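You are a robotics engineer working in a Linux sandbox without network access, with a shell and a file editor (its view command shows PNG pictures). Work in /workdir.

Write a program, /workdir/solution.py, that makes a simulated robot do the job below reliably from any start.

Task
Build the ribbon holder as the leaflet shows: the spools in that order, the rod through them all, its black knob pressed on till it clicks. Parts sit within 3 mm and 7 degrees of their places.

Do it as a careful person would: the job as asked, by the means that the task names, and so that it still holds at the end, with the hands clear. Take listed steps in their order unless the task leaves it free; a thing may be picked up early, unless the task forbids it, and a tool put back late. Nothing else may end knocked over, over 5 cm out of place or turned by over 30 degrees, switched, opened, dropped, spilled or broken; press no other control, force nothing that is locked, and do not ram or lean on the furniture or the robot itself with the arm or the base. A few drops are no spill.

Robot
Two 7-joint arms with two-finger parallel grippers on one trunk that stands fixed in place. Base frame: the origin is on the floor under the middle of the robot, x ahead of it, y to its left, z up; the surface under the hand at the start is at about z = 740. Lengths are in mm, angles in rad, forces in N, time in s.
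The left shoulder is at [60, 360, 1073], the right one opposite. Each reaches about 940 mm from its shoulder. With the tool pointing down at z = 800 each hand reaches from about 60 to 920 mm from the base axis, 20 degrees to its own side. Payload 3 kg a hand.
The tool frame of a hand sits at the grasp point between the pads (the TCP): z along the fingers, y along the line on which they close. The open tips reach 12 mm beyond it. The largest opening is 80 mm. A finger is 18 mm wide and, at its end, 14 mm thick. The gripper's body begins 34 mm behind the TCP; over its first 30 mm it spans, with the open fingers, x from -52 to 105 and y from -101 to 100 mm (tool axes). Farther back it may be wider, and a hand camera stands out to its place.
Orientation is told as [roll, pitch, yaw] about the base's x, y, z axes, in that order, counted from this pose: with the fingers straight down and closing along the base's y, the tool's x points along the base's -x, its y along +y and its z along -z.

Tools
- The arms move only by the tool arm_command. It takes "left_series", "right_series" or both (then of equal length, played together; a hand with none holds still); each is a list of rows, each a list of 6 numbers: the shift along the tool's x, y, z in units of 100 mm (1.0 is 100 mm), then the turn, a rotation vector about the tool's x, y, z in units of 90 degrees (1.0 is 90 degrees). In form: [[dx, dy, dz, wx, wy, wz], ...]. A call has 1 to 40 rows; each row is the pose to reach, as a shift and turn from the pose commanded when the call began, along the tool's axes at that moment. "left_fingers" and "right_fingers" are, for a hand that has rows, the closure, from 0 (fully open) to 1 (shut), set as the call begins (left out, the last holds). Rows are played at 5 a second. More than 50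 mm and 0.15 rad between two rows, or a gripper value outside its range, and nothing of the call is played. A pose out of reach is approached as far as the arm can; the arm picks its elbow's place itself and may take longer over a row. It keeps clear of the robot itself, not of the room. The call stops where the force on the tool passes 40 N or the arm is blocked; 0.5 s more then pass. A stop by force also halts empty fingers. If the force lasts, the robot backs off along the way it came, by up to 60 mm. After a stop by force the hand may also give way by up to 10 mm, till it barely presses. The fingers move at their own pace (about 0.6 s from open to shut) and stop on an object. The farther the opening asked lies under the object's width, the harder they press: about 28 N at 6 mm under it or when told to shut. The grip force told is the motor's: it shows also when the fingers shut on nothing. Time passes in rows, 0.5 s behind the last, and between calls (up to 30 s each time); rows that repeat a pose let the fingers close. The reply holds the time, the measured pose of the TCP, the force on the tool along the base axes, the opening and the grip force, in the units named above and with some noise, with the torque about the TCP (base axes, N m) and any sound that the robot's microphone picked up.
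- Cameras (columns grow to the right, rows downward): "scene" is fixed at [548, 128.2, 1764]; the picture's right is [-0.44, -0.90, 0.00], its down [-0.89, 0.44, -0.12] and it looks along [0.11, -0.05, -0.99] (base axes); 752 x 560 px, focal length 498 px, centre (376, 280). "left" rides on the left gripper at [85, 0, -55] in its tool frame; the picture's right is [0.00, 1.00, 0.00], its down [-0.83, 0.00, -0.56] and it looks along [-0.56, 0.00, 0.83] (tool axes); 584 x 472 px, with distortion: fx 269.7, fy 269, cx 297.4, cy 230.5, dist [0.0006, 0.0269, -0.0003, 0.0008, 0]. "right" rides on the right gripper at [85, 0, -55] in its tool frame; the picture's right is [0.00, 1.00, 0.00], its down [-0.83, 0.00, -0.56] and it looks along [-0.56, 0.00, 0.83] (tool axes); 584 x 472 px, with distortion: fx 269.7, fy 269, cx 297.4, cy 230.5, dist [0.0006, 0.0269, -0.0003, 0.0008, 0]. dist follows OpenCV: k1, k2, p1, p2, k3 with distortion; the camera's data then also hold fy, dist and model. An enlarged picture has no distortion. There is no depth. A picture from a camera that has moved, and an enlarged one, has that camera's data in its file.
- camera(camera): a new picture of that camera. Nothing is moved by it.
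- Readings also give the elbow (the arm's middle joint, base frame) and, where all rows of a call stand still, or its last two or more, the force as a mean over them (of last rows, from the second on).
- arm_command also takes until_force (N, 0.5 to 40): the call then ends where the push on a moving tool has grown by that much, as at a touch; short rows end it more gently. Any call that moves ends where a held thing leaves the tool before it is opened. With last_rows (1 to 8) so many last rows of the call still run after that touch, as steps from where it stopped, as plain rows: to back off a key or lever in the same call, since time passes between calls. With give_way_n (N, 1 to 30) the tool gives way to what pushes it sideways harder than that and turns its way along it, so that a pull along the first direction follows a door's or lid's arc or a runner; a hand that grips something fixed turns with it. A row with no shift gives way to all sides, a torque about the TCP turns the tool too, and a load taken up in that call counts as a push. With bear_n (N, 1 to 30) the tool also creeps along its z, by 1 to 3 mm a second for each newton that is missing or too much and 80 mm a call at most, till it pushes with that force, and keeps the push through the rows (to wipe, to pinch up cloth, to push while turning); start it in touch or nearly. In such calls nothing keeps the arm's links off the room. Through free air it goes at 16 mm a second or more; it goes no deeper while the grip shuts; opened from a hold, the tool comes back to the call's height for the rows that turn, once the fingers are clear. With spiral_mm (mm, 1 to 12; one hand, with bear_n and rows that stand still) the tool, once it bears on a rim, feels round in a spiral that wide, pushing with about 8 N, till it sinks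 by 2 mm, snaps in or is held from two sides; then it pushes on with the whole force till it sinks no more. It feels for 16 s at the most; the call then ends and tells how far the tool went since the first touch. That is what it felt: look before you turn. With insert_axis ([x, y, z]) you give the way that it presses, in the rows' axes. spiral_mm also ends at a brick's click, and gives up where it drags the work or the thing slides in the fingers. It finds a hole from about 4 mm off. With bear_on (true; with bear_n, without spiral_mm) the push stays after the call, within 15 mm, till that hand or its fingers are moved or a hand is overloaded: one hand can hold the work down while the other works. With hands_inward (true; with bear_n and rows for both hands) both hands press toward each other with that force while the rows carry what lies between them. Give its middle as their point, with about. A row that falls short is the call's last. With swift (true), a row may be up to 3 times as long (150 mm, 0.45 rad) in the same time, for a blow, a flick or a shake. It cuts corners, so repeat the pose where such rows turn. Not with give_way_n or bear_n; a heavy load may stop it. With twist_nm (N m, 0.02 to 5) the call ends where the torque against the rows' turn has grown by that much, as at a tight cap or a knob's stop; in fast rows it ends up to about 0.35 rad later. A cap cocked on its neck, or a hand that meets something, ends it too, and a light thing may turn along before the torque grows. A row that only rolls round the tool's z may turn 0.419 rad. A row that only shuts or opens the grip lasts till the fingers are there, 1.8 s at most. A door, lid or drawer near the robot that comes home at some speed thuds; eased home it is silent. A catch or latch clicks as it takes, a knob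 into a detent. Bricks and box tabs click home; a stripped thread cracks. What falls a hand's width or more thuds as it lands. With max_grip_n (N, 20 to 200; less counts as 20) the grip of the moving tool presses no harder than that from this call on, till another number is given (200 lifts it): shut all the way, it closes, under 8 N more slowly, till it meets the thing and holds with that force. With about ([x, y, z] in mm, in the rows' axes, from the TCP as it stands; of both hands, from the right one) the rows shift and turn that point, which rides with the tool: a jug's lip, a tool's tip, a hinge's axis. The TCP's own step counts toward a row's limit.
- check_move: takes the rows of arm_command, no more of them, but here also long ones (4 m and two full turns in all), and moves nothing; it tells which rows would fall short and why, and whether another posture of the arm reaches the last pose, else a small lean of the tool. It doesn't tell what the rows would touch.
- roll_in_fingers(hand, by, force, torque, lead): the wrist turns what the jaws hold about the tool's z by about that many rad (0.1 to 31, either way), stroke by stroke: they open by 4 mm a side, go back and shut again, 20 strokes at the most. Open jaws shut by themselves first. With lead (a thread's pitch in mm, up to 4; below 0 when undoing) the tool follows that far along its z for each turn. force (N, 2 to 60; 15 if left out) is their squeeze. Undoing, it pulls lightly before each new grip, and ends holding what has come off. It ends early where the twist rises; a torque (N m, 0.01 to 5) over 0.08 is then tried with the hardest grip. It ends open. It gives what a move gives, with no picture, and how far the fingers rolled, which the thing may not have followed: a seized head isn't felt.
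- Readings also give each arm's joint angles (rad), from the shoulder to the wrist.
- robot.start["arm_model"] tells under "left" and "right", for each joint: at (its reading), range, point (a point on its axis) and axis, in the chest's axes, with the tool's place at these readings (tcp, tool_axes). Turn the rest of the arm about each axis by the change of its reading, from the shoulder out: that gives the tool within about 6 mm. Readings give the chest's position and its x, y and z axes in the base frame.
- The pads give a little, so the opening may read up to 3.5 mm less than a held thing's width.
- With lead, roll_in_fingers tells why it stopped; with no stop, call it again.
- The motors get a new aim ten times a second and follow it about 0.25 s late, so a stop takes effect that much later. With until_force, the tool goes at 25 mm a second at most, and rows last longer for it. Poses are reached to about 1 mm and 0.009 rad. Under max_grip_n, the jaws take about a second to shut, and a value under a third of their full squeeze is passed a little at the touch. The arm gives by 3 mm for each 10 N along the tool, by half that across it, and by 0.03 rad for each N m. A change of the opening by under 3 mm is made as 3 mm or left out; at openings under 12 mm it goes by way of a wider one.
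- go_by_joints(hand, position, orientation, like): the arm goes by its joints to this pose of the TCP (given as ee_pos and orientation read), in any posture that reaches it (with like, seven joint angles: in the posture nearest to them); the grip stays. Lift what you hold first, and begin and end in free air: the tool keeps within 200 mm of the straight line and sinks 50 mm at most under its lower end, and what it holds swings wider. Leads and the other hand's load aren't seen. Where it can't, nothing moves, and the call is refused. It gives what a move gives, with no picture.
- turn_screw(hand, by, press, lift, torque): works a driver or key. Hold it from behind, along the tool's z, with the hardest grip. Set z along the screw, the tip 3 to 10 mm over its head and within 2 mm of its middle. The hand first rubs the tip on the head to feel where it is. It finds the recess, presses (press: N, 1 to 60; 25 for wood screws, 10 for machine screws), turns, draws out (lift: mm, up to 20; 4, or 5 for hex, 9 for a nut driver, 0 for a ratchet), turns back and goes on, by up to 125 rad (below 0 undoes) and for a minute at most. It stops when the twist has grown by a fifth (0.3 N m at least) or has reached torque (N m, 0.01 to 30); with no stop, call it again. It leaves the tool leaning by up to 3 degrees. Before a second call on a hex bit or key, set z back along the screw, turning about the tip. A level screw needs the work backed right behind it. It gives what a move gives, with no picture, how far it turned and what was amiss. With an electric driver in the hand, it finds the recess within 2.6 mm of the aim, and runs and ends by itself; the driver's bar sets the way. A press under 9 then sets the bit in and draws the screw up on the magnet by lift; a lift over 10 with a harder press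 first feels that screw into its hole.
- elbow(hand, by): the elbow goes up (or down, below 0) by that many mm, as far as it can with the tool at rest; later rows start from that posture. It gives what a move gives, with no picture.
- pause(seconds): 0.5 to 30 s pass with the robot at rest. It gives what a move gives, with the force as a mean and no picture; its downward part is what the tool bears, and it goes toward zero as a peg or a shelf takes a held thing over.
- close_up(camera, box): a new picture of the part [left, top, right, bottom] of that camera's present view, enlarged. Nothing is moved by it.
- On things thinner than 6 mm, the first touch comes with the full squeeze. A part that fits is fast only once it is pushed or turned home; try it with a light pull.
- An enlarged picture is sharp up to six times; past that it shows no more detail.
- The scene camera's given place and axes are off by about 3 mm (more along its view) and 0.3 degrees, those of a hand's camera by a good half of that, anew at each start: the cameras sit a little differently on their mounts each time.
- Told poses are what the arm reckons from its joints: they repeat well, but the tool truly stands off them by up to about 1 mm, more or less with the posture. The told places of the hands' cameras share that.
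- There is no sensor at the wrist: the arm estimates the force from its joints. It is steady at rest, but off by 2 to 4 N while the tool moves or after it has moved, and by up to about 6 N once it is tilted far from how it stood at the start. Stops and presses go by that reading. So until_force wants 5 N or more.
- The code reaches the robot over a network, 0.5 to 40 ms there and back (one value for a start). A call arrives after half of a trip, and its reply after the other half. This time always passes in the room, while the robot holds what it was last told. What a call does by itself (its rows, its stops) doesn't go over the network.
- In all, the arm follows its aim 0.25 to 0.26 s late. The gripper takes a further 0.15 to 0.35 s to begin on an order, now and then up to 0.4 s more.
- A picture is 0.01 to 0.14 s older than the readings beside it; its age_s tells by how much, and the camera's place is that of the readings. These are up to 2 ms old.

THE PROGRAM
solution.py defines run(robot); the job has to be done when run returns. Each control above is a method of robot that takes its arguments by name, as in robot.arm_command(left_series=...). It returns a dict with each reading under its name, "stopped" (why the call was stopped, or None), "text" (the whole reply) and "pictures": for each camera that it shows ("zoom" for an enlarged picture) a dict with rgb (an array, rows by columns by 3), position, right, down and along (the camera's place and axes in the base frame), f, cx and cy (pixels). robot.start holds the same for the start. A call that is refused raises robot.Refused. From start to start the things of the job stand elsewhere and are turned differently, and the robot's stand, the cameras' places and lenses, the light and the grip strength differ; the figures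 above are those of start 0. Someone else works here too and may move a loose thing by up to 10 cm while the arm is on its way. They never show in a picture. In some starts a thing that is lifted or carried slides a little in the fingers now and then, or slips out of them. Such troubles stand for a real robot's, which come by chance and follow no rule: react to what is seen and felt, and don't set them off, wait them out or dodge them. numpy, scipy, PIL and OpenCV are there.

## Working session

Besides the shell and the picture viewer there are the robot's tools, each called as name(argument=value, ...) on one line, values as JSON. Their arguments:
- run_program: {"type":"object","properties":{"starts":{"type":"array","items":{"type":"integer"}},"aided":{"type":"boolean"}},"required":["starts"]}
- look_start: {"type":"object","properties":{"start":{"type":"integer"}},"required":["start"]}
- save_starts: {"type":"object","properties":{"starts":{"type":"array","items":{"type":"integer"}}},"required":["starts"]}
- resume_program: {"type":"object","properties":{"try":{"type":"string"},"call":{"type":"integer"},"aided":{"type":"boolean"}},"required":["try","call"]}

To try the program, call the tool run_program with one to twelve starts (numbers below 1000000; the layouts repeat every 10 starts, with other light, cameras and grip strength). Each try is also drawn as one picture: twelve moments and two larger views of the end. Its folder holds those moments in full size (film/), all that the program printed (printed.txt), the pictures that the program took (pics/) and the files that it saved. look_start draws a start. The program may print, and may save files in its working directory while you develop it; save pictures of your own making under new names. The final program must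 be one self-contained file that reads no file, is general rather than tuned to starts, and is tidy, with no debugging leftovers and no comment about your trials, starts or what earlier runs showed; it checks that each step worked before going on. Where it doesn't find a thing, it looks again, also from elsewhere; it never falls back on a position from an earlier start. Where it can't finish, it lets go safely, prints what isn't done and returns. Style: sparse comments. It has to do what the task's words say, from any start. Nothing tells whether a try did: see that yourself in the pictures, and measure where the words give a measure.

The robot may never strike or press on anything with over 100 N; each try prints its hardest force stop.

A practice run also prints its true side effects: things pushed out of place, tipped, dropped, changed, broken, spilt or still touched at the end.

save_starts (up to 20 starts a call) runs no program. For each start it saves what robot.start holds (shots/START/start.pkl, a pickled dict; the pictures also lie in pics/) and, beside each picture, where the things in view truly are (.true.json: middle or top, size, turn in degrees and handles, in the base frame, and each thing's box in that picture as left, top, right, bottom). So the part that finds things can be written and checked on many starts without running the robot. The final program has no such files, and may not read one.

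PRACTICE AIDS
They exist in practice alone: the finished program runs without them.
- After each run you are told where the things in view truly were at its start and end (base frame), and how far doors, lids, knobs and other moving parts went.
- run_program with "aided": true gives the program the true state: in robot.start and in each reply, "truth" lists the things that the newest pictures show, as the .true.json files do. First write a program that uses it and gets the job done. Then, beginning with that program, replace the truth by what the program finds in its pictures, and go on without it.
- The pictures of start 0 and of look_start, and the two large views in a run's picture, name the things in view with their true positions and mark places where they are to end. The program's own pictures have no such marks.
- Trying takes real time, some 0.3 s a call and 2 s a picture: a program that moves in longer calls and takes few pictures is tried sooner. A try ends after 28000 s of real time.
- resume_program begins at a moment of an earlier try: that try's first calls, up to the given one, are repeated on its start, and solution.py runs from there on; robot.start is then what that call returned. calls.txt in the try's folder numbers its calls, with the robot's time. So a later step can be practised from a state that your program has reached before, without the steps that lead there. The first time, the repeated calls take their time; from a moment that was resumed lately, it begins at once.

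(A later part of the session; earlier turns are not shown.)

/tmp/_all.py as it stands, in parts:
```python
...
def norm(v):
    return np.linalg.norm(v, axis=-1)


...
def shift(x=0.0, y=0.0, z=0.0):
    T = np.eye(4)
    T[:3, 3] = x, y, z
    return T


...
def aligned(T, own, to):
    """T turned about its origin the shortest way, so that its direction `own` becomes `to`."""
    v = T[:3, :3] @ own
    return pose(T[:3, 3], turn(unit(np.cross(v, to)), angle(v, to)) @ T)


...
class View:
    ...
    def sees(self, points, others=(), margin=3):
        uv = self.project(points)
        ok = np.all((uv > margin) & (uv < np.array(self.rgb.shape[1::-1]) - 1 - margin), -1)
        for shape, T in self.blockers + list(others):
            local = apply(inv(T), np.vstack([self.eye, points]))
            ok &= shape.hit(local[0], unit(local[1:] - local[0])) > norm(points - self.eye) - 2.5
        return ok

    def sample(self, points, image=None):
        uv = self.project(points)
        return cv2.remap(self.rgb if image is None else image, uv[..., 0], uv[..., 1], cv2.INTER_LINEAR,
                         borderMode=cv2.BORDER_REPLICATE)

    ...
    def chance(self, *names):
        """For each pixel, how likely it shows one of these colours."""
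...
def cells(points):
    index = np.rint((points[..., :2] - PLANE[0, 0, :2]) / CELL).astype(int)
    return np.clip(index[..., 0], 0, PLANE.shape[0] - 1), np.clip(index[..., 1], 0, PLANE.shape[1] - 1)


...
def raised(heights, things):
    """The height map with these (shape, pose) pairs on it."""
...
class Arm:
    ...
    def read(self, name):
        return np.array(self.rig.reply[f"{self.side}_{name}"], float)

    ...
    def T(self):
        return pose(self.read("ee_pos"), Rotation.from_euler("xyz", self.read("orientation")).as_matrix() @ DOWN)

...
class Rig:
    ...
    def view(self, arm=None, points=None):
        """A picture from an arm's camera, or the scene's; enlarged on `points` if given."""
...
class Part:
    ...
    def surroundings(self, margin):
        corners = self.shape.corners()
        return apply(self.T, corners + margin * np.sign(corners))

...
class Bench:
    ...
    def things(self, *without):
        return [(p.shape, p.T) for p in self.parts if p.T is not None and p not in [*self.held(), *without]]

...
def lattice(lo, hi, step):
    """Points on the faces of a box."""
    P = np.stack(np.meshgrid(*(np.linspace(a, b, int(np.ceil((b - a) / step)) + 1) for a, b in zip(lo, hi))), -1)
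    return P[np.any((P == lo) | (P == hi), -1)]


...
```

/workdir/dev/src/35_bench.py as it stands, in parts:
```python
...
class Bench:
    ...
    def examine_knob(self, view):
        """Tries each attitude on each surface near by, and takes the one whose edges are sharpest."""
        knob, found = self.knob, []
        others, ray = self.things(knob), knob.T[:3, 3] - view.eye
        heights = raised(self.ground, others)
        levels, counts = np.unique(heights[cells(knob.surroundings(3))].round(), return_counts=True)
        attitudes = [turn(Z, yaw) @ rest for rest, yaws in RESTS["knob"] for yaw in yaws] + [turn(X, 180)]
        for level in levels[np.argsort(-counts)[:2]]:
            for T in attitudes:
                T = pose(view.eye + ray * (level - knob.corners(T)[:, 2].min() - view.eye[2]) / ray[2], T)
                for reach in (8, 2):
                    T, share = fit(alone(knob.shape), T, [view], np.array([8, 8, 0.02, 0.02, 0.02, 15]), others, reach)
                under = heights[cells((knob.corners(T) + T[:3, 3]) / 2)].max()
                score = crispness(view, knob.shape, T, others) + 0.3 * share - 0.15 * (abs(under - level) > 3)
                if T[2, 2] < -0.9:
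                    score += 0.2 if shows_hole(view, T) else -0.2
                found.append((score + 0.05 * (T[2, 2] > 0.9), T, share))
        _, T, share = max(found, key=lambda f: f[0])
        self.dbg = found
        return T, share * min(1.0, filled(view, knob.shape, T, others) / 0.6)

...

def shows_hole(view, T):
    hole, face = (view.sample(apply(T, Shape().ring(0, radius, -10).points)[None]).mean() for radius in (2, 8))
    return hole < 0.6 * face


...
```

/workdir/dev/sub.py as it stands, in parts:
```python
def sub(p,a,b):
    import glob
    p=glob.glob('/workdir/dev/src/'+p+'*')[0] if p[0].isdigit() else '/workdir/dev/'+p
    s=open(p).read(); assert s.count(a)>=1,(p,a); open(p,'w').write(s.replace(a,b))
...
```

```bash
cd /workdir && cat dev/src/60_job.py dev/hooks.py dev/build.sh dev/resume.sh dev/lg.sh dev/sub.py dev/dbg.py dev/setup.py; cat /tmp/k.py
```

```text
# ---------------------------------------------------------------- the job

TRIES = 14


class Builder(Handler):
    """The leaflet's steps."""

    def prepare(self):
        rig, bench = self.rig, self.bench
        rig.scene_white = white_of(rig.lenses["scene"]["rgb"])
        for arm in rig.arms:
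            arm.white = white_of(rig.lenses[arm.side]["rgb"])
            mount, share = true_mount(rig.lenses[arm.side], arm.white, arm.opening)
            arm.mount = mount if share > 0.5 else MOUNT
            arm.move(arm.home, pace=45)
        view = rig.view()
        rig.scene_white = view.white = white_of(view.rgb)
        bench.map_table(view)
        if not bench.find(bench.base, view):
            self.search(bench.base)
        from_above = bench.base.T
        arm = self.nearer(from_above[:3, 3])
        self.look(arm, bench.base, self.peer(arm, from_above[:3, 3]))
        error = (bench.base.T - from_above)[:3, 3] * (X + Y)
        if norm(error) < 15:
            rig.scene_T = view.T = shift(*error) @ view.T
        self.park(arm)
        bench.map_table(view)
        for group in (bench.boards, [bench.rail, *bench.panels, *bench.spools, bench.rod, bench.knob]):
            for part in [part for part in group if not bench.find(part, view)]:
                attempt(self.search, part)
            bench.map_boards()
        bench.map_cradles()

    def lay_base(self):
        bench = self.bench
        self.site = sites(bench)[0][0]
        if gap(self.site, bench.base.T)[0] > 1e-3:
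            for part in 6 * bench.loose():
                if part.T is not None and clearance(self.site[None], bench.base, part)[0] < 10:
                    task = self.task(part, self.site) if part in bench.panels + [bench.knob] else None
                    if not (task and self.restage(part, task)) and not self.restage(part):
                        self.drag(part)
            self.set_down(self.fetch(bench.base, Task(self.rig.arms, [self.site])))
        if gap(self.site, bench.base.T)[0] > 8:
            raise Trouble("the base did not come to lie at its place")
        bench.base.built = True

    def task(self, part, base):
        bench, rig, along = self.bench, self.rig, base[:3, 0]
        if part in bench.panels:
            taken = [p.place[0, 3] for p in bench.panels if p.built]
            return Task(rig.arms, [base @ shift(x, 0, 45) @ LYING for x in (-SLOT, SLOT) if x not in taken],
                        tilts=(-48, 42), strictness=0.2)
        goals = [base @ part.place]
        if part is bench.rod:
            return Task([rig.right], goals, [along * d for d in (205, 110, 17)], (-24, -20), 2)
        if part is bench.knob:
            return Task([rig.left], goals, [along * d for d in (-25, 0)], (40, 62), 0.25)
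        return Task(rig.arms, goals, tilts=(24, 32) if part is bench.rail else (0, 20))

    def see_base(self, view, held=(), panels=False):
        """Measures the holder by its base, or by base and panels together."""
        bench = self.bench
        firm = [p for p in bench.panels if p.built and panels]
        T = bench.base.T
        prior = shift(T[0, 3], T[1, 3], TABLE + 11) @ turn(Z, heading(T[:3, 0]))
        T, share = fit(alone(bench.base.shape) + [(p.shape, p.place) for p in firm], prior, [view],
                       np.array([5, 5, 1.5, 0.1, 0.1, 3]), bench.things(bench.base, *firm) + list(held), 5.5)
        if share < 0.45:
            raise Trouble("the base is not where it was")
        bench.set_base(T)

    def sight(self, arm, points=None):
        """Measures the held part and the holder in one picture."""
        view, part = self.rig.view(arm, points), arm.load.part
        self.see_grip(arm, view)
        self.see_base(view, [(part.shape, arm.T @ inv(arm.load.grasp))], part not in self.bench.spools)

    def take(self, part):
        """Fetches a part for its place; gives the arm, and the tool's pose with the part that far from its place."""
        bench = self.bench
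        arm = self.fetch(part, self.task(part, bench.base.T))
        place = inv(bench.base.T) @ arm.load.goal
        if part in bench.panels:
            part.place = shift(SLOT * np.sign(place[0, 3]), 0, 45) @ LYING
        return arm, lambda x=0.0, y=0.0, z=0.0: bench.base.T @ shift(x, y, z) @ place @ arm.load.grasp

    def lower(self, part, depth, clear):
        """Lowers a part by `depth` into its seat; from `clear` above that it passes over all else."""
        arm, aim = self.take(part)
        snug = part not in self.bench.spools
        self.go(arm, aim(z=clear), onward=[[aim()]])
        for _ in range(3):
            self.sight(arm)
            arm.move(aim(z=clear))
            arm.feel(aim(z=depth + 8), 10)
            if snug:
                self.sight(arm)
            arm.settle(aim(z=depth + 3))
            arm.feel(aim(z=-7 if snug else -5), 20 if snug else 13, 2.5)
            self.feel_grip(arm)
            if arm.T[2, 3] - aim()[2, 3] > 1.5:
                arm.worm(-Z, 20 if snug else 10, 2)
            if snug:
                self.see_grip(arm, self.rig.view(arm))
            if arm.T[2, 3] - aim()[2, 3] < 2:
                break
            arm.move(shift(z=aim(z=clear)[2, 3] - arm.T[2, 3]) @ arm.T, pace=10)
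        else:
            raise Trouble(f"the {part.name} does not go into its seat")
        self.let_go(arm)
        arm.move(shift(z=60) @ arm.T)
        self.confirm(part, arm)

    def seated(self, part, view):
        """Whether a picture shows a part in its place."""
        prior = self.bench.base.T @ part.place
        T, share = fit(alone(part.shape), prior, [view], np.array([3, 3, 3, 4, 4, 4]), self.bench.things(part), 5.5)
        error, ray = (T - prior)[:3, 3], unit(prior[:3, 3] - view.eye)
        turned = gap(T, prior)[1] if part.shape.boxes else angle(T[:3, 2], prior[:3, 2])
        return norm(error - 0.6 * (error @ ray) * ray) < 2.8 and turned < 6 and share > 0.45

    def confirm(self, part, arm):
        """Checks a part that was just put in, from where the hand is and else from above."""
        part.T = self.bench.base.T @ part.place
        for look in (self.rig.view, lambda arm: self.peer(arm, part.middle())):
            view = look(arm)
            if attempt(self.see_base, view) and self.seated(part, view):
                part.built, part.T = True, self.bench.base.T @ part.place
                return
        raise Trouble(f"the {part.name} does not sit in its place")

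    def thread_rod(self):
        bench, rod = self.bench, self.bench.rod
        arm, aim = self.take(rod)
        self.go(arm, aim(215, 0, 25), onward=[[aim(205), aim(17)]])
        self.sight(arm)
        for _ in range(3):
            arm.move(aim(210), pace=15)
            for _ in range(2):
                self.sight(arm, apply(bench.base.T, [(SLOT, -50, -10), (SLOT, 50, 90)]))
                arm.settle(aim(200))
            arm.feel(aim(17), 9)
            self.feel_grip(arm)
            if gap(arm.T, aim(17))[0] > 4:
                arm.worm(-bench.base.T[:3, 0], 9, 2)
                arm.feel(shift(*(aim(17) - arm.T)[:3, 3] @ bench.base.T[:3, 0] * bench.base.T[:3, 0]) @ arm.T, 9)
                self.feel_grip(arm)
            if (arm.T - aim(17))[:3, 3] @ bench.base.T[:3, 0] < 4:
                break
        else:
            raise Trouble("the rod does not go through")
        self.let_go(arm)
        rod.built, rod.T = True, bench.base.T @ rod.place
        arm.move(self.behind_rod(32))
        arm.grip(0)
        arm.feel(self.behind_rod(-4), 7, 3)

    def behind_rod(self, distance):
        """The right tool's pose with its shut fingertips that far behind the seated rod's head."""
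        return self.bench.base.T @ shift(107.5 + distance, 0, AXIS) @ tool(180, -24) @ shift(9, 0, -12)

    def press_knob(self):
        knob, right = self.bench.knob, self.rig.right
        arm, aim = self.take(knob)
        self.go(arm, aim(-22, 0, 30), onward=[[aim(-22), aim()]])
        self.go(right, self.behind_rod(25), 0)
        right.feel(self.behind_rod(-4), 6, 3)
        self.sight(arm)
        arm.move(aim(-4, 0, 26))
        arm.feel(aim(-4, 0, 3), 5, 1.5)
        ray = unit(arm.T[:3, 3] - (arm.T @ MOUNT)[:3, 3])
        lower = arm.T[2, 3] - aim(z=15)[2, 3]
        arm.load.grasp = inv(shift(*-lower * ray / min(ray[2], -0.5)) @ arm.T @ inv(arm.load.grasp)) @ arm.T
        arm.move(aim(-4, 0, 20), aim(-20, 0, 20), aim(-20), pace=15)
        self.sight(arm)
        arm.settle(aim(-17))
        self.rig.sounds = ""
        arm.feel(aim(6), 10, 2)
        along = self.bench.base.T[:3, 0]
        if (aim() - arm.T)[:3, 3] @ along > 5:
            arm.worm(along, 12)
        for force in (22, 30):
            if not self.clicked():
                self.rig.squeeze(force)
        self.rig.squeeze(2)
        if self.clicked():
            self.let_go(arm)
            knob.built, knob.T = True, self.bench.base.T @ knob.place
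        else:
            arm.move(aim(-25), pace=10)
        arm.move(shift(z=50) @ arm.T)
        right.move(self.behind_rod(15), shift(z=60) @ self.behind_rod(15))
        if not knob.built:
            raise Trouble("the knob did not click")

    def clicked(self):
        return "snap" in self.rig.sounds or "click" in self.rig.sounds

    def audit(self):
        """With the arms aside: finds the boards, the holder and what lies loose anew."""
        bench = self.bench
        self.park(*self.rig.arms)
        whole = self.rig.view()
        for board in bench.boards:
            T, share = (None, 0) if board.T is None else bench.measure(board, whole, board.T)
            if share > 0.6:
                board.T = T
            else:
                bench.find(board, whole)
        bench.map_boards()
        if not attempt(self.see_base, bench.close_up(None, bench.base.surroundings(20))):
            self.search(bench.base)
            bench.set_base(bench.base.T)
        if bench.base.built and not bench.mounted():
            bench.base.built = gap(self.site, bench.base.T)[0] < 15
        for part in bench.loose():
            if part.T is None or bench.measure(part, whole, part.T, 5.5)[1] < 0.6:
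                attempt(self.search, part)
        for part in bench.mounted() if not bench.rod.built else []:
            T = part.T
            if bench.find(part, whole, least=0.7) and gap(T, part.T)[0] > 20:
                part.built = False
            else:
                part.T = T

    def free(self, arm):
        """Sets down what a hand holds, and lifts the hand clear."""
        if arm.load:
            arm.grip(0)
            if attempt(self.feel_grip, arm):
                self.withdraw(arm)
                self.put_away(arm)
        if gap(arm.T, arm.home)[0] > 20 and arm.T[2, 3] < TABLE + 130:
            arm.move(shift(z=TABLE + 130 - arm.T[2, 3]) @ arm.T, pace=15)

    def clear_hands(self):
        for arm in self.rig.arms:
            if not any(attempt(self.free, arm) for _ in range(3)):
                attempt(self.dump, arm)
        for arm in 2 * self.rig.arms:
            attempt(self.park, arm)

    def steps(self):
        bench = self.bench
        return ([(bench.base, self.lay_base)]
                + [(panel, lambda p=panel: self.lower(p, 12, 40)) for panel in bench.panels]
                + [(spool, lambda p=spool: self.lower(p, 9, 62)) for spool in bench.spools]
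                + [(bench.rod, self.thread_rod), (bench.knob, self.press_knob),
                   (bench.rail, lambda: self.lower(bench.rail, 12, 35))])

    def build(self):
        bench = self.bench
        for k, spool in enumerate(bench.spools):
            spool.place = shift((k - 2) * PITCH, 0, AXIS) @ LYING
        if any(attempt(self.prepare) for _ in range(2)):
            for _ in range(TRIES):
                if all(part.built or attempt(step) for part, step in self.steps()):
                    break
                self.clear_hands()
                attempt(self.audit)
        self.clear_hands()
        undone = [part.name for part in bench.parts if not part.built]
        print("Not in place: " + ", ".join(undone) if undone else "The ribbon holder is built.")


def run(robot):
    rig = Rig(robot)
    Builder(rig, Bench(rig)).build()


# ================= dev hooks
import pickle as _pk, time as _tm, traceback as _tb, io as _io
np.set_printoptions(precision=1, suppress=True, linewidth=200)
_L = open('log.txt', 'w', buffering=1); _S = {'n': 0, 'k': 0, 'depth': 0, 'b': None, 't0': _tm.time()}
def _log(*a): print('%3d' % _S['n'], ' ' * _S['depth'], *a, file=_L)
def _pp(T): return '%s y%.1f t%.1f' % (T[:3, 3], wrap(heading(T[:3, 1]) - 90), tilt_of(T))
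def _d(a, b):
    return '%s %s' % (a[:3, 3] - b[:3, 3], np.degrees(rotvec(a @ inv(b))))
_call = Rig.call
def _c(self, name, **a):
    r = _call(self, name, **a); _S['n'] += 1
    if r.get('stopped'): 'as was asked' in r['stopped'] or _log('STOP', r['stopped'][:90])
    for l in r['text'].split('\n'):
        if 'heard' in l: _log('SOUND', l)
    if name == 'go_by_joints': _log('SWING')
    return r
Rig.call = _c
def _r(self, path):
    try: reply = self.rig.robot.check_move(**{f"{self.side}_series": self.rows(path)}); _S['n'] += 1
    except self.rig.robot.Refused as e: _log('check refused', str(e)[:80]); return False
    ok = not any("fall short" in key for key in reply)
    if not ok: _log('noreach', self.side, len(path), (reply['text'] + '(').split('(')[1][:40])
    return ok
Arm.reaches = _r
_fit = fit
def fit(pieces, prior, views, spread, others=(), *a, **k):
    T, share = _fit(pieces, prior, views, spread, others, *a, **k)
    _S['last'] = (pieces, T, share, views[-1], others, prior)
    return T, share
def _shot(tag):
    pieces, T, share, view, others, prior = _S['last']
    if _S.get('view') is not view:
        _S['view'] = view; _S['im'] = (255 * (view.rgb[..., ::-1] / 255) ** .7).astype(np.uint8).copy()
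    im = _S['im']
    for j, (shape, m) in enumerate(pieces):
        P, N, o = shape.contour(apply(inv(T @ m), view.eye)); P = apply(T @ m, P)
        if len(P):
            k = view.sees(P, list(others) + [(s, T @ mm) for i, (s, mm) in enumerate(pieces) if i != j])
            for uv, oo in zip(view.project(P[k]), o[k]):
                cv2.circle(im, (int(uv[0] * 16), int(uv[1] * 16)), 16, (255, 0, 255) if oo else (255, 255, 0), -1, cv2.LINE_AA, 4)
    cv2.imwrite('f%03d.jpg' % _S['n'], im)
    _log(tag, '%.2f' % share, T[:3, 3], 'moved', _d(T, prior))
def _wrap(cls, name, before=None, after=None):
    f = getattr(cls, name)
    def g(self, *a, **k):
        if before: before(self, *a, **k)
        _S['depth'] += bool(before)
        try: r = f(self, *a, **k)
        except Trouble as e:
            if not getattr(e, 'told', 0): _log('TROUBLE in', name, e); e.told = 1
            raise
        finally: _S['depth'] -= bool(before)
        if after: after(self, r, *a, **k)
        return r
    setattr(cls, name, g)
def _nm(a): return ' '.join(getattr(x, 'name', None) or getattr(x, 'side', '') for x in a)
def _state(self, tag):
    b = self.bench
    st = dict(parts=[(p.T, p.built, p.place) for p in b.boards + b.parts], top=b.top, clutter=b.clutter, ground=b.ground, site=self.site, cradles=b.cradles, seen=b.seen,
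              arms=[(a.mount, a.white) for a in self.rig.arms], scene=(self.rig.scene_T, self.rig.scene_white),
              start={k: v for k, v in _S['start'].items() if k != 'truth'})
    import gzip
    if not any(a.load for a in self.rig.arms):
        with gzip.open('st%03d.pkl' % _S['n'], 'wb', compresslevel=1) as f: _pk.dump(st, f)
for _n in ('lay_base', 'lower', 'thread_rod', 'press_knob', 'clear_hands'):
    if hasattr(Builder, _n):
        _wrap(Builder, _n, lambda s, *a, _n=_n, **k: (_log('==', _n, _nm(a), 'wall %d' % (_tm.time() - _S['t0'])), _state(s, _n)))
for _n in ('restage', 'drag', 'search', 'put_away', 'dump'):
    _wrap(Handler, _n, lambda s, *a, _n=_n, **k: _log(_n, _nm(a)))
_wrap(Handler, 'pick', None, lambda s, arm, p, t: _log('picked', p.name, arm.side, 'c%.1f' % arm.load.cost, _pp(arm.load.source @ arm.load.grasp), '->', _pp(arm.load.goal @ arm.load.grasp), 'w%.1f' % arm.opening))
def _ex(s, r, p, view):
    _S['last'] = (alone(p.shape), r[0], r[1], view, s.things(p), p.T); _shot('look ' + p.kind)
_wrap(Bench, 'examine', None, _ex)
_wrap(Arm, 'bear', None, lambda s, r, path, *a, **k: k or _log('stroke', _pp(path[0]), _pp(path[-1]), 'end', _d(s.T, path[-1])))
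_wrap(Rig, 'squeeze', None, lambda s, r, f: _log('squeeze', f, s.left.T[:3, 3], s.right.T[:3, 3], s.left.read('wrist_force'), s.right.read('wrist_force')))
def attempt(action, *arguments):
    try: action(*arguments)
    except Trouble as why:
        if not getattr(why, 'told', 0): _log('TROUBLE', why)
        return False
    except Exception:
        _log('CRASH', _tb.format_exc()[-600:]); print('CRASH'); return False
    return True
_wrap(Handler, 'see_grip', None, lambda s, r, arm, v: _shot('grip'))
_wrap(Builder, 'see_base', None, lambda s, r, *a: _shot('base'))
_wrap(Builder, 'seated', None, lambda s, r, p, *a: _shot('check %s %s' % (p.kind, r)))
_wrap(Bench, 'find', None, lambda s, r, p, *a: _log('find', p.name, r and p.T[:3, 3], r and p.T[:3, 2 if p.shape.drums else 0]))
_wrap(Arm, 'feel', None, lambda s, r, T, *a: _log('feel', s.side, 'hit' if r['stopped'] else 'free', 'short', s.T[:3, 3] - T[:3, 3], 'F', np.array(r[s.side + '_wrist_force'])))
_wrap(Arm, 'worm', lambda s, *a: _S.update(w=s.T), lambda s, r, *a: _log('worm', _d(s.T, _S['w']), 'F', s.read('wrist_force')))
_wrap(Builder, 'prepare', None, lambda s, r: _log('mounts', [_d(a.mount, MOUNT) for a in s.rig.arms]))
RESUME = None
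_run = run
def run(robot):
    _S['start'] = dict(robot.start)
    if RESUME:
        import gzip, base64
        st = _pk.loads(gzip.decompress(base64.b64decode(RESUME[0]))); _S['start'] = st['start']; _S['n'] = RESUME[1]
        init = Rig.__init__
        def ini(self, robot):
            class R: start = st['start']
            init(self, R); self.robot = robot; self.reply.update(robot.start)
        Rig.__init__ = ini
        def prep(self):
            b = self.bench
            for p, (T, built, place) in zip(b.boards + b.parts, st['parts']): p.T, p.built, p.place = T, built, place
            b.top, b.clutter, b.ground, self.site = st['top'], st['clutter'], st['ground'], st['site']
            b.cradles, b.seen = st.get('cradles'), st.get('seen', st['top'].copy())
            for a, (m, w) in zip(self.rig.arms, st['arms']): a.mount, a.white = m, w
            self.rig.scene_T, self.rig.scene_white = st['scene']
            b.base.built = b.base.built or RESUME[1] > 30 and self.site is not None and gap(self.site, b.base.T)[0] < 8
        Builder.prepare = prep
    try: _run(robot)
    except Exception:
        _log(_tb.format_exc()[-500:]); print(_tb.format_exc()[-200:])
    _log('END wall %d' % (_tm.time() - _S['t0']))
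#!/bin/bash
# build.sh [final | extra.py]
cd /workdir
if [ "$1" = final ]; then cat dev/src/*.py > solution.py; else cat dev/src/*.py dev/hooks.py $1 > solution.py; fi
python3 -m py_compile solution.py && wc -l solution.py
#!/bin/bash
# resume.sh RUN CALL [extra.py] : builds solution.py with the saved state of that call
cd /workdir
f=$(ls runs/$(printf %03d ${1%_*})_start$([[ $1 == *_* ]] && echo ${1#*_} || echo "*")/st$(printf %03d $2).pkl)
(cat dev/src/*.py dev/hooks.py; echo "RESUME = ('$(base64 -w0 $f)', $2)"; [ -n "$3" ] && cat $3) > solution.py
python3 -m py_compile solution.py && ls -la solution.py
#!/bin/bash
# lg.sh RUN [from-line] : condensed log
f=$(ls /workdir/runs/$(printf %03d ${1%_*})_start$([[ $1 == *_* ]] && echo ${1#*_} || echo "*")/log.txt)
grep -v "noreach\| base 0.[89]\| base 1.0\|look .* 0.[89]\|free short \[ *-\?0\.[0-9]* *-\?0\.[0-9]* *-\?0\.\|grip 0.[89].*moved \[ *-\?[01]\.[0-9]* *-\?[01]\.[0-9]* *-\?[01]\.\|it sank and" $f | tail -n +${2:-1} | sed 's/  */ /g' | cut -c1-${3:-125}
def sub(p,a,b):
    import glob
    p=glob.glob('/workdir/dev/src/'+p+'*')[0] if p[0].isdigit() else '/workdir/dev/'+p
    s=open(p).read(); assert s.count(a)>=1,(p,a); open(p,'w').write(s.replace(a,b))
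def cut(p,a,b,new):
    import glob
    p=glob.glob('/workdir/dev/src/'+p+'*')[0] if p[0].isdigit() else '/workdir/dev/'+p
    s=open(p).read(); i=s.index(a); j=s.index(b,i+1) if b else len(s); open(p,'w').write(s[:i]+new+s[j:])
import os, glob, json, pickle, sys, time
_src=''.join(open(f).read() for f in sorted(glob.glob('/workdir/dev/src/*.py')))
open('/tmp/_all.py','w').write(_src)
exec(compile(_src,'/tmp/_all.py','exec'))
np.set_printoptions(precision=2,suppress=True,linewidth=160)
def loadpic(p):
    c=json.load(open(p+'.json')); c['rgb']=cv2.imread(p+'.png')[...,::-1].copy(); return c
def runview(run,n):
    d=glob.glob(f'/workdir/runs/{run:03d}_*')[0]
    p=glob.glob(f'{d}/pics/{n:03d}_*.png')[0][:-4]; c=loadpic(p)
    cam='scene' if c['position'][2]>1500 else ('left' if run==5 else 'right')
    return View(c,camera_pose(c),white_of(loadpic(f'{d}/pics/000_{cam}')['rgb']))
def draw(view,items,others=(),scale=1,gamma=.7):
    im=(255*(view.rgb[...,::-1]/255)**gamma).astype(np.uint8); im=cv2.resize(im,None,fx=scale,fy=scale,interpolation=cv2.INTER_CUBIC)
    for shape,T in items:
        P,N,o=shape.contour(apply(inv(T),view.eye)); P=apply(T,P)
        if not len(P): continue
        k=view.sees(P,others)
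        for uv,oo in zip((view.project(P[k])+.5)*scale-.5,o[k]):
            cv2.circle(im,(int(uv[0]*16),int(uv[1]*16)),16,(255,0,255) if oo else (255,255,0),-1,cv2.LINE_AA,4)
    return im
def sheet(ims,cols,path='/tmp/a.png',sc=1):
    ims=[cv2.resize(i,None,fx=sc,fy=sc,interpolation=cv2.INTER_AREA) for i in ims]
    h=max(i.shape[0] for i in ims); w=max(i.shape[1] for i in ims)
    W=np.zeros((h*((len(ims)+cols-1)//cols),w*cols,3),np.uint8)
    for k,i in enumerate(ims): W[k//cols*h:k//cols*h+i.shape[0],k%cols*w:k%cols*w+i.shape[1]]=i
    cv2.imwrite(path,W)
def pp(T): return '%s %s'%(T[:3,3],Rotation.from_matrix(T[:3,:3]).as_euler('xyz',degrees=True))
def truthT(t,kind):
    c=np.array(t['centre'])
    return c
KIND={'ribbon holder base':'base','end panel':'panel','spool rod':'rod','top rail':'rail','rod knob':'knob','holder parts board':'parts board','reel board':'reel board','satin ribbon spool':'spool'}
def shotview(n):
    c=loadpic(f'/workdir/shots/{n}/pics/000_scene'); st=pickle.load(open(f'/workdir/shots/{n}/start.pkl','rb'))
    class R: start=st
    rig=Rig(R)
    return View(c,camera_pose(c),white_of(c['rgb']),rig.left.blockers()+rig.right.blockers()), json.load(open(f'/workdir/shots/{n}/pics/000_scene.true.json'))['things'],rig
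class FakeRig(Rig):
    def view(self,arm=None,points=None): return self.v
def shotbench(n):
    v,tr,rig=shotview(n); rig.__class__=FakeRig; rig.v=v
    b=Bench(rig); b.map_table(v); miss=[p for p in [b.base]+b.boards if not b.find(p,v)]; b.map_boards(); miss+=[p for p in [b.rail,*b.panels,*b.spools,b.rod,b.knob] if not b.find(p,v)]; b.map_cradles(); return b,v,tr,miss
def loadstate(run,n):
    import gzip
    st=pickle.load(gzip.open(rundir(run)+f'/st{n:03d}.pkl'))
    class R: start=st['start']
    rig=Rig(R); b=Bench(rig); B=Builder(rig,b)
    for p,(T,built,place) in zip(b.boards+b.parts,st['parts']): p.T,p.built,p.place=T,built,place
    b.top,b.clutter,b.ground,B.site=st['top'],st['clutter'],st['ground'],st['site']
    b.cradles, b.seen = st.get('cradles'), st.get('seen', st['top'].copy())
    for a,(m,w) in zip(rig.arms,st['arms']): a.mount,a.white=m,w
    rig.scene_T,rig.scene_white=st['scene']
    return B,b,rig
def ft(T): return '%d,%d,%d y%d t%d'%(*T[:3,3],wrap(heading(T[:3,1])-90),tilt_of(T))
def desc(g): return '%s%.1f(%s > %s)'%(g.arm.side[0],g.cost,ft(g.source@g.grasp),ft(g.goal@g.grasp))

def rundir(run):
    a,_,b=str(run).partition('_'); return glob.glob('/workdir/runs/%03d_start%s'%(int(a),b or '*'))[0]
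def handview(run,n,rig,cam=None):
    """the picture taken at call n"""
    d=rundir(run); L=open(d+'/calls.txt').read().split('\n')
    k=sum(l.split()[-1] in('camera','close_up') for l in L[:n] if l); fs=[f for f in sorted(glob.glob(d+'/pics/*.json'),key=lambda f:int(os.path.basename(f).split('_')[0])) if not os.path.basename(f).startswith('000')]
    tot=sum(l.split()[-1] in('camera','close_up') for l in L if l); c=loadpic(fs[k-1-(tot-len(fs))][:-5]); T=camera_pose(c)
    if T[2,3]>1500: return View(c,rig.scene_T,rig.scene_white)
    a=getattr(rig,cam); return View(c,T@inv(MOUNT)@a.mount,a.white)

def _setup(robot):
    import gzip, base64
    st = _pk.loads(gzip.decompress(base64.b64decode(RESUME[0])))
    class R: start = st['start']
    rig = Rig(R); rig.robot = robot; rig.reply.update(robot.start); b = Bench(rig); B = Builder(rig, b)
    for p, (T, built, place) in zip(b.boards + b.parts, st['parts']): p.T, p.built, p.place = T, built, place
    b.top, b.clutter, b.ground, B.site = st['top'], st['clutter'], st['ground'], st['site']
    b.cradles, b.seen = st.get('cradles'), st.get('seen', st['top'].copy())
    for a, (m, w) in zip(rig.arms, st['arms']): a.mount, a.white = m, w
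    rig.scene_T, rig.scene_white = st['scene']; _S['start'] = st['start']; _S['n'] = RESUME[1]
    return B, b, rig
exec(open('dev/dbg.py').read())
import re
cases=[('28_103',256,263,'left',(645,-290,758)),('28_103',282,293,'right',(645,-290,758)),('28_103',627,619,'left',(657,276,750)),('28_103',627,639,'left',(648,275,750)),('28_101',337,401,'left',(610,117,750))]
for s in (110,111,112,114,115,116,117,118):
    run='32_%d'%s; L=open(rundir(run)+'/log.txt').read().split('\n'); sts=sorted(int(f[-7:-4]) for f in glob.glob(rundir(run)+'/st*.pkl')); c=0
    for i,l in enumerate(L):
        m=re.match(r' *(\d+) +look knob (\S+) \[(.*?)\] moved \[(.*?)\]',l)
        if m and c<7:
            c+=1; n=int(m[1]); p=np.array(m[3].split(),float)-np.array(m[4].split(),float)
            side=next((w for x in L[i:] for w in x.split() if w in('left','right')),'left')
            cases.append((run,max(k for k in sts if k<=n),n,side,p))
ims=[]
for run,st,n,cam,p in cases:
    B,b,rig=loadstate(run,st)
    try: v=handview(run,n,rig,cam)
    except Exception as e: continue
    if v.f<400 or v.eye[2]>1400: continue
    k=b.knob; k.T=shift(*p)
    t=time.time(); T,s=b.examine(k,v)
    up=max(f[0] for f in b.dbg if f[1][2,2]>.9); ly=max(f[0] for f in b.dbg if abs(f[1][2,2])<.5); dn=max(f[0] for f in b.dbg if f[1][2,2]<-.9)
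    print(run,n,'%d %d %d  z%.0f s%.2f | up %.2f ly %.2f dn %.2f'%(*T[:3,3],T[2,2],s,up,ly,dn))
    im=draw(v,[(k.shape,T)],gamma=.5); c=v.project(T[:3,3]).astype(int); im=np.pad(im,((150,150),(150,150),(0,0)))[max(c[1],0):max(c[1],0)+300,max(c[0],0):max(c[0],0)+300].copy()
    cv2.putText(im,run[3:]+' %d'%n,(5,25),0,.9,(0,0,255),2); ims.append(im)
sheet(ims,9,sc=.65)
```

```bash
cd /workdir; ls; ls tries* 2>/dev/null | tail -30; nproc; free -g
```

```text
__pycache__
dev
pics
runs
shots
solution.py
start0
2
               total        used        free      shared  buff/cache   available
Mem:               3           0           3           0           0           3
Swap:              0           0           0
```

```bash
cd /workdir && cat > /tmp/e.py <<'EOF'
exec(open('dev/sub.py').read())
sub('35','''        others, ray = self.things(knob), knob.T[:3, 3] - view.eye
        heights = raised(self.ground, others)
        levels, counts = np.unique(heights[cells(knob.surroundings(3))].round(), return_counts=True)
''','''        others = self.things(knob)
        middle = dark_spot(view, knob.T[:3, 3], others)
        heights, ray = raised(self.ground, others), middle - view.eye
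        levels, counts = np.unique(heights[cells(middle + lattice((-14, -14, 0), (14, 14, 0), 7))].round(),
                                   return_counts=True)
''')
sub('35','''def shows_hole(''','''def dark_spot(view, point, others):
    """The middle of the knob-sized black patch near a point."""
    span = np.arange(-30, 31.0)
    P = point + np.stack(np.meshgrid(span, span, [0]), -1)[:, :, 0] @ aligned(shift(), Z, view.eye - point)[:3, :3].T
    dark = view.sample(P, view.chance("black")) * view.sees(P.reshape(-1, 3), others).reshape(P.shape[:2])
    score = ndimage.gaussian_filter(dark, 7, mode="constant") - norm(P - point) / 300
    return P[np.unravel_index(score.argmax(), score.shape)]


def shows_hole(''')
EOF
python3 /tmp/e.py && time python3 /tmp/k.py | awk '{print $1,$2,$3,$4,$5,$6,$7}' | column -c 200
```

```text
bash: column: command not found

real	1m13.207s
user	1m10.891s
sys	0m0.279s
```

```bash
cd /workdir && python3 /tmp/k.py | awk '{printf "%s@%s %s,%s,%s %s %s | ", substr($1,4),$2,$3,$4,$5,$6,$7; if (NR%4==0) print ""}'
```

```text
103@263 643,-291,759 z1 s0.75 | 103@293 644,-292,760 z1 s0.81 | 103@619 649,283,767 z-1 s0.71 | 103@639 652,278,766 z-1 s0.77 | 
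101@401 608,118,750 z0 s0.88 | 110@260 897,98,749 z1 s0.89 | 111@299 621,-295,749 z1 s0.00 | 111@310 725,-263,749 z1 s0.92 | 
111@315 725,-263,749 z1 s0.94 | 111@328 619,225,749 z1 s0.91 | 111@330 619,225,749 z1 s0.88 | 111@340 618,224,749 z1 s0.91 | 
111@348 618,225,750 z1 s0.69 | 112@260 635,-323,757 z1 s0.65 | 112@273 638,-334,761 z1 s0.65 | 112@286 618,-183,750 z1 s0.86 | 
112@288 618,-183,750 z1 s0.94 | 112@295 616,-181,749 z1 s0.79 | 114@235 895,-98,749 z1 s0.93 | 114@240 896,-97,749 z1 s0.86 | 
114@259 798,-62,749 z1 s0.74 | 114@272 796,-63,749 z1 s0.91 | 114@309 777,77,749 z1 s0.95 | 114@311 777,77,749 z1 s0.96 | 
114@324 777,78,749 z1 s0.96 | 115@281 646,-195,756 z1 s0.86 | 115@299 614,324,750 z1 s0.89 | 115@301 614,324,749 z1 s0.88 | 
115@312 615,322,750 z1 s0.88 | 115@342 608,324,750 z1 s0.91 | 115@357 609,322,750 z1 s0.88 | 115@386 615,206,750 z1 s0.91 | 
116@245 662,-203,749 z1 s0.88 | 116@283 620,114,750 z0 s0.94 | 116@300 621,114,750 z0 s0.94 | 116@337 617,111,750 z0 s0.97 | 
116@351 617,112,750 z0 s0.92 | 117@357 809,-307,756 z1 s0.69 | 117@365 810,-307,756 z1 s0.73 | 117@373 810,-307,756 z1 s0.71 | 
117@381 811,-307,756 z1 s0.73 | 117@389 810,-307,756 z1 s0.70 | 117@397 811,-307,756 z1 s0.73 | 117@405 811,-307,756 z1 s0.74 | 
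118@417 698,-492,749 z1 s0.61 | 118@429 704,-501,749 z1 s0.61 | 118@442 694,-494,751 z0 s0.74 | 118@444 698,-497,749 z1 s0.82 | 
118@452 698,-497,749 z1 s0.81 | 118@546 697,-495,750 z1 s0.62 | 118@559 698,-497,749 z1 s0.80 | 
```

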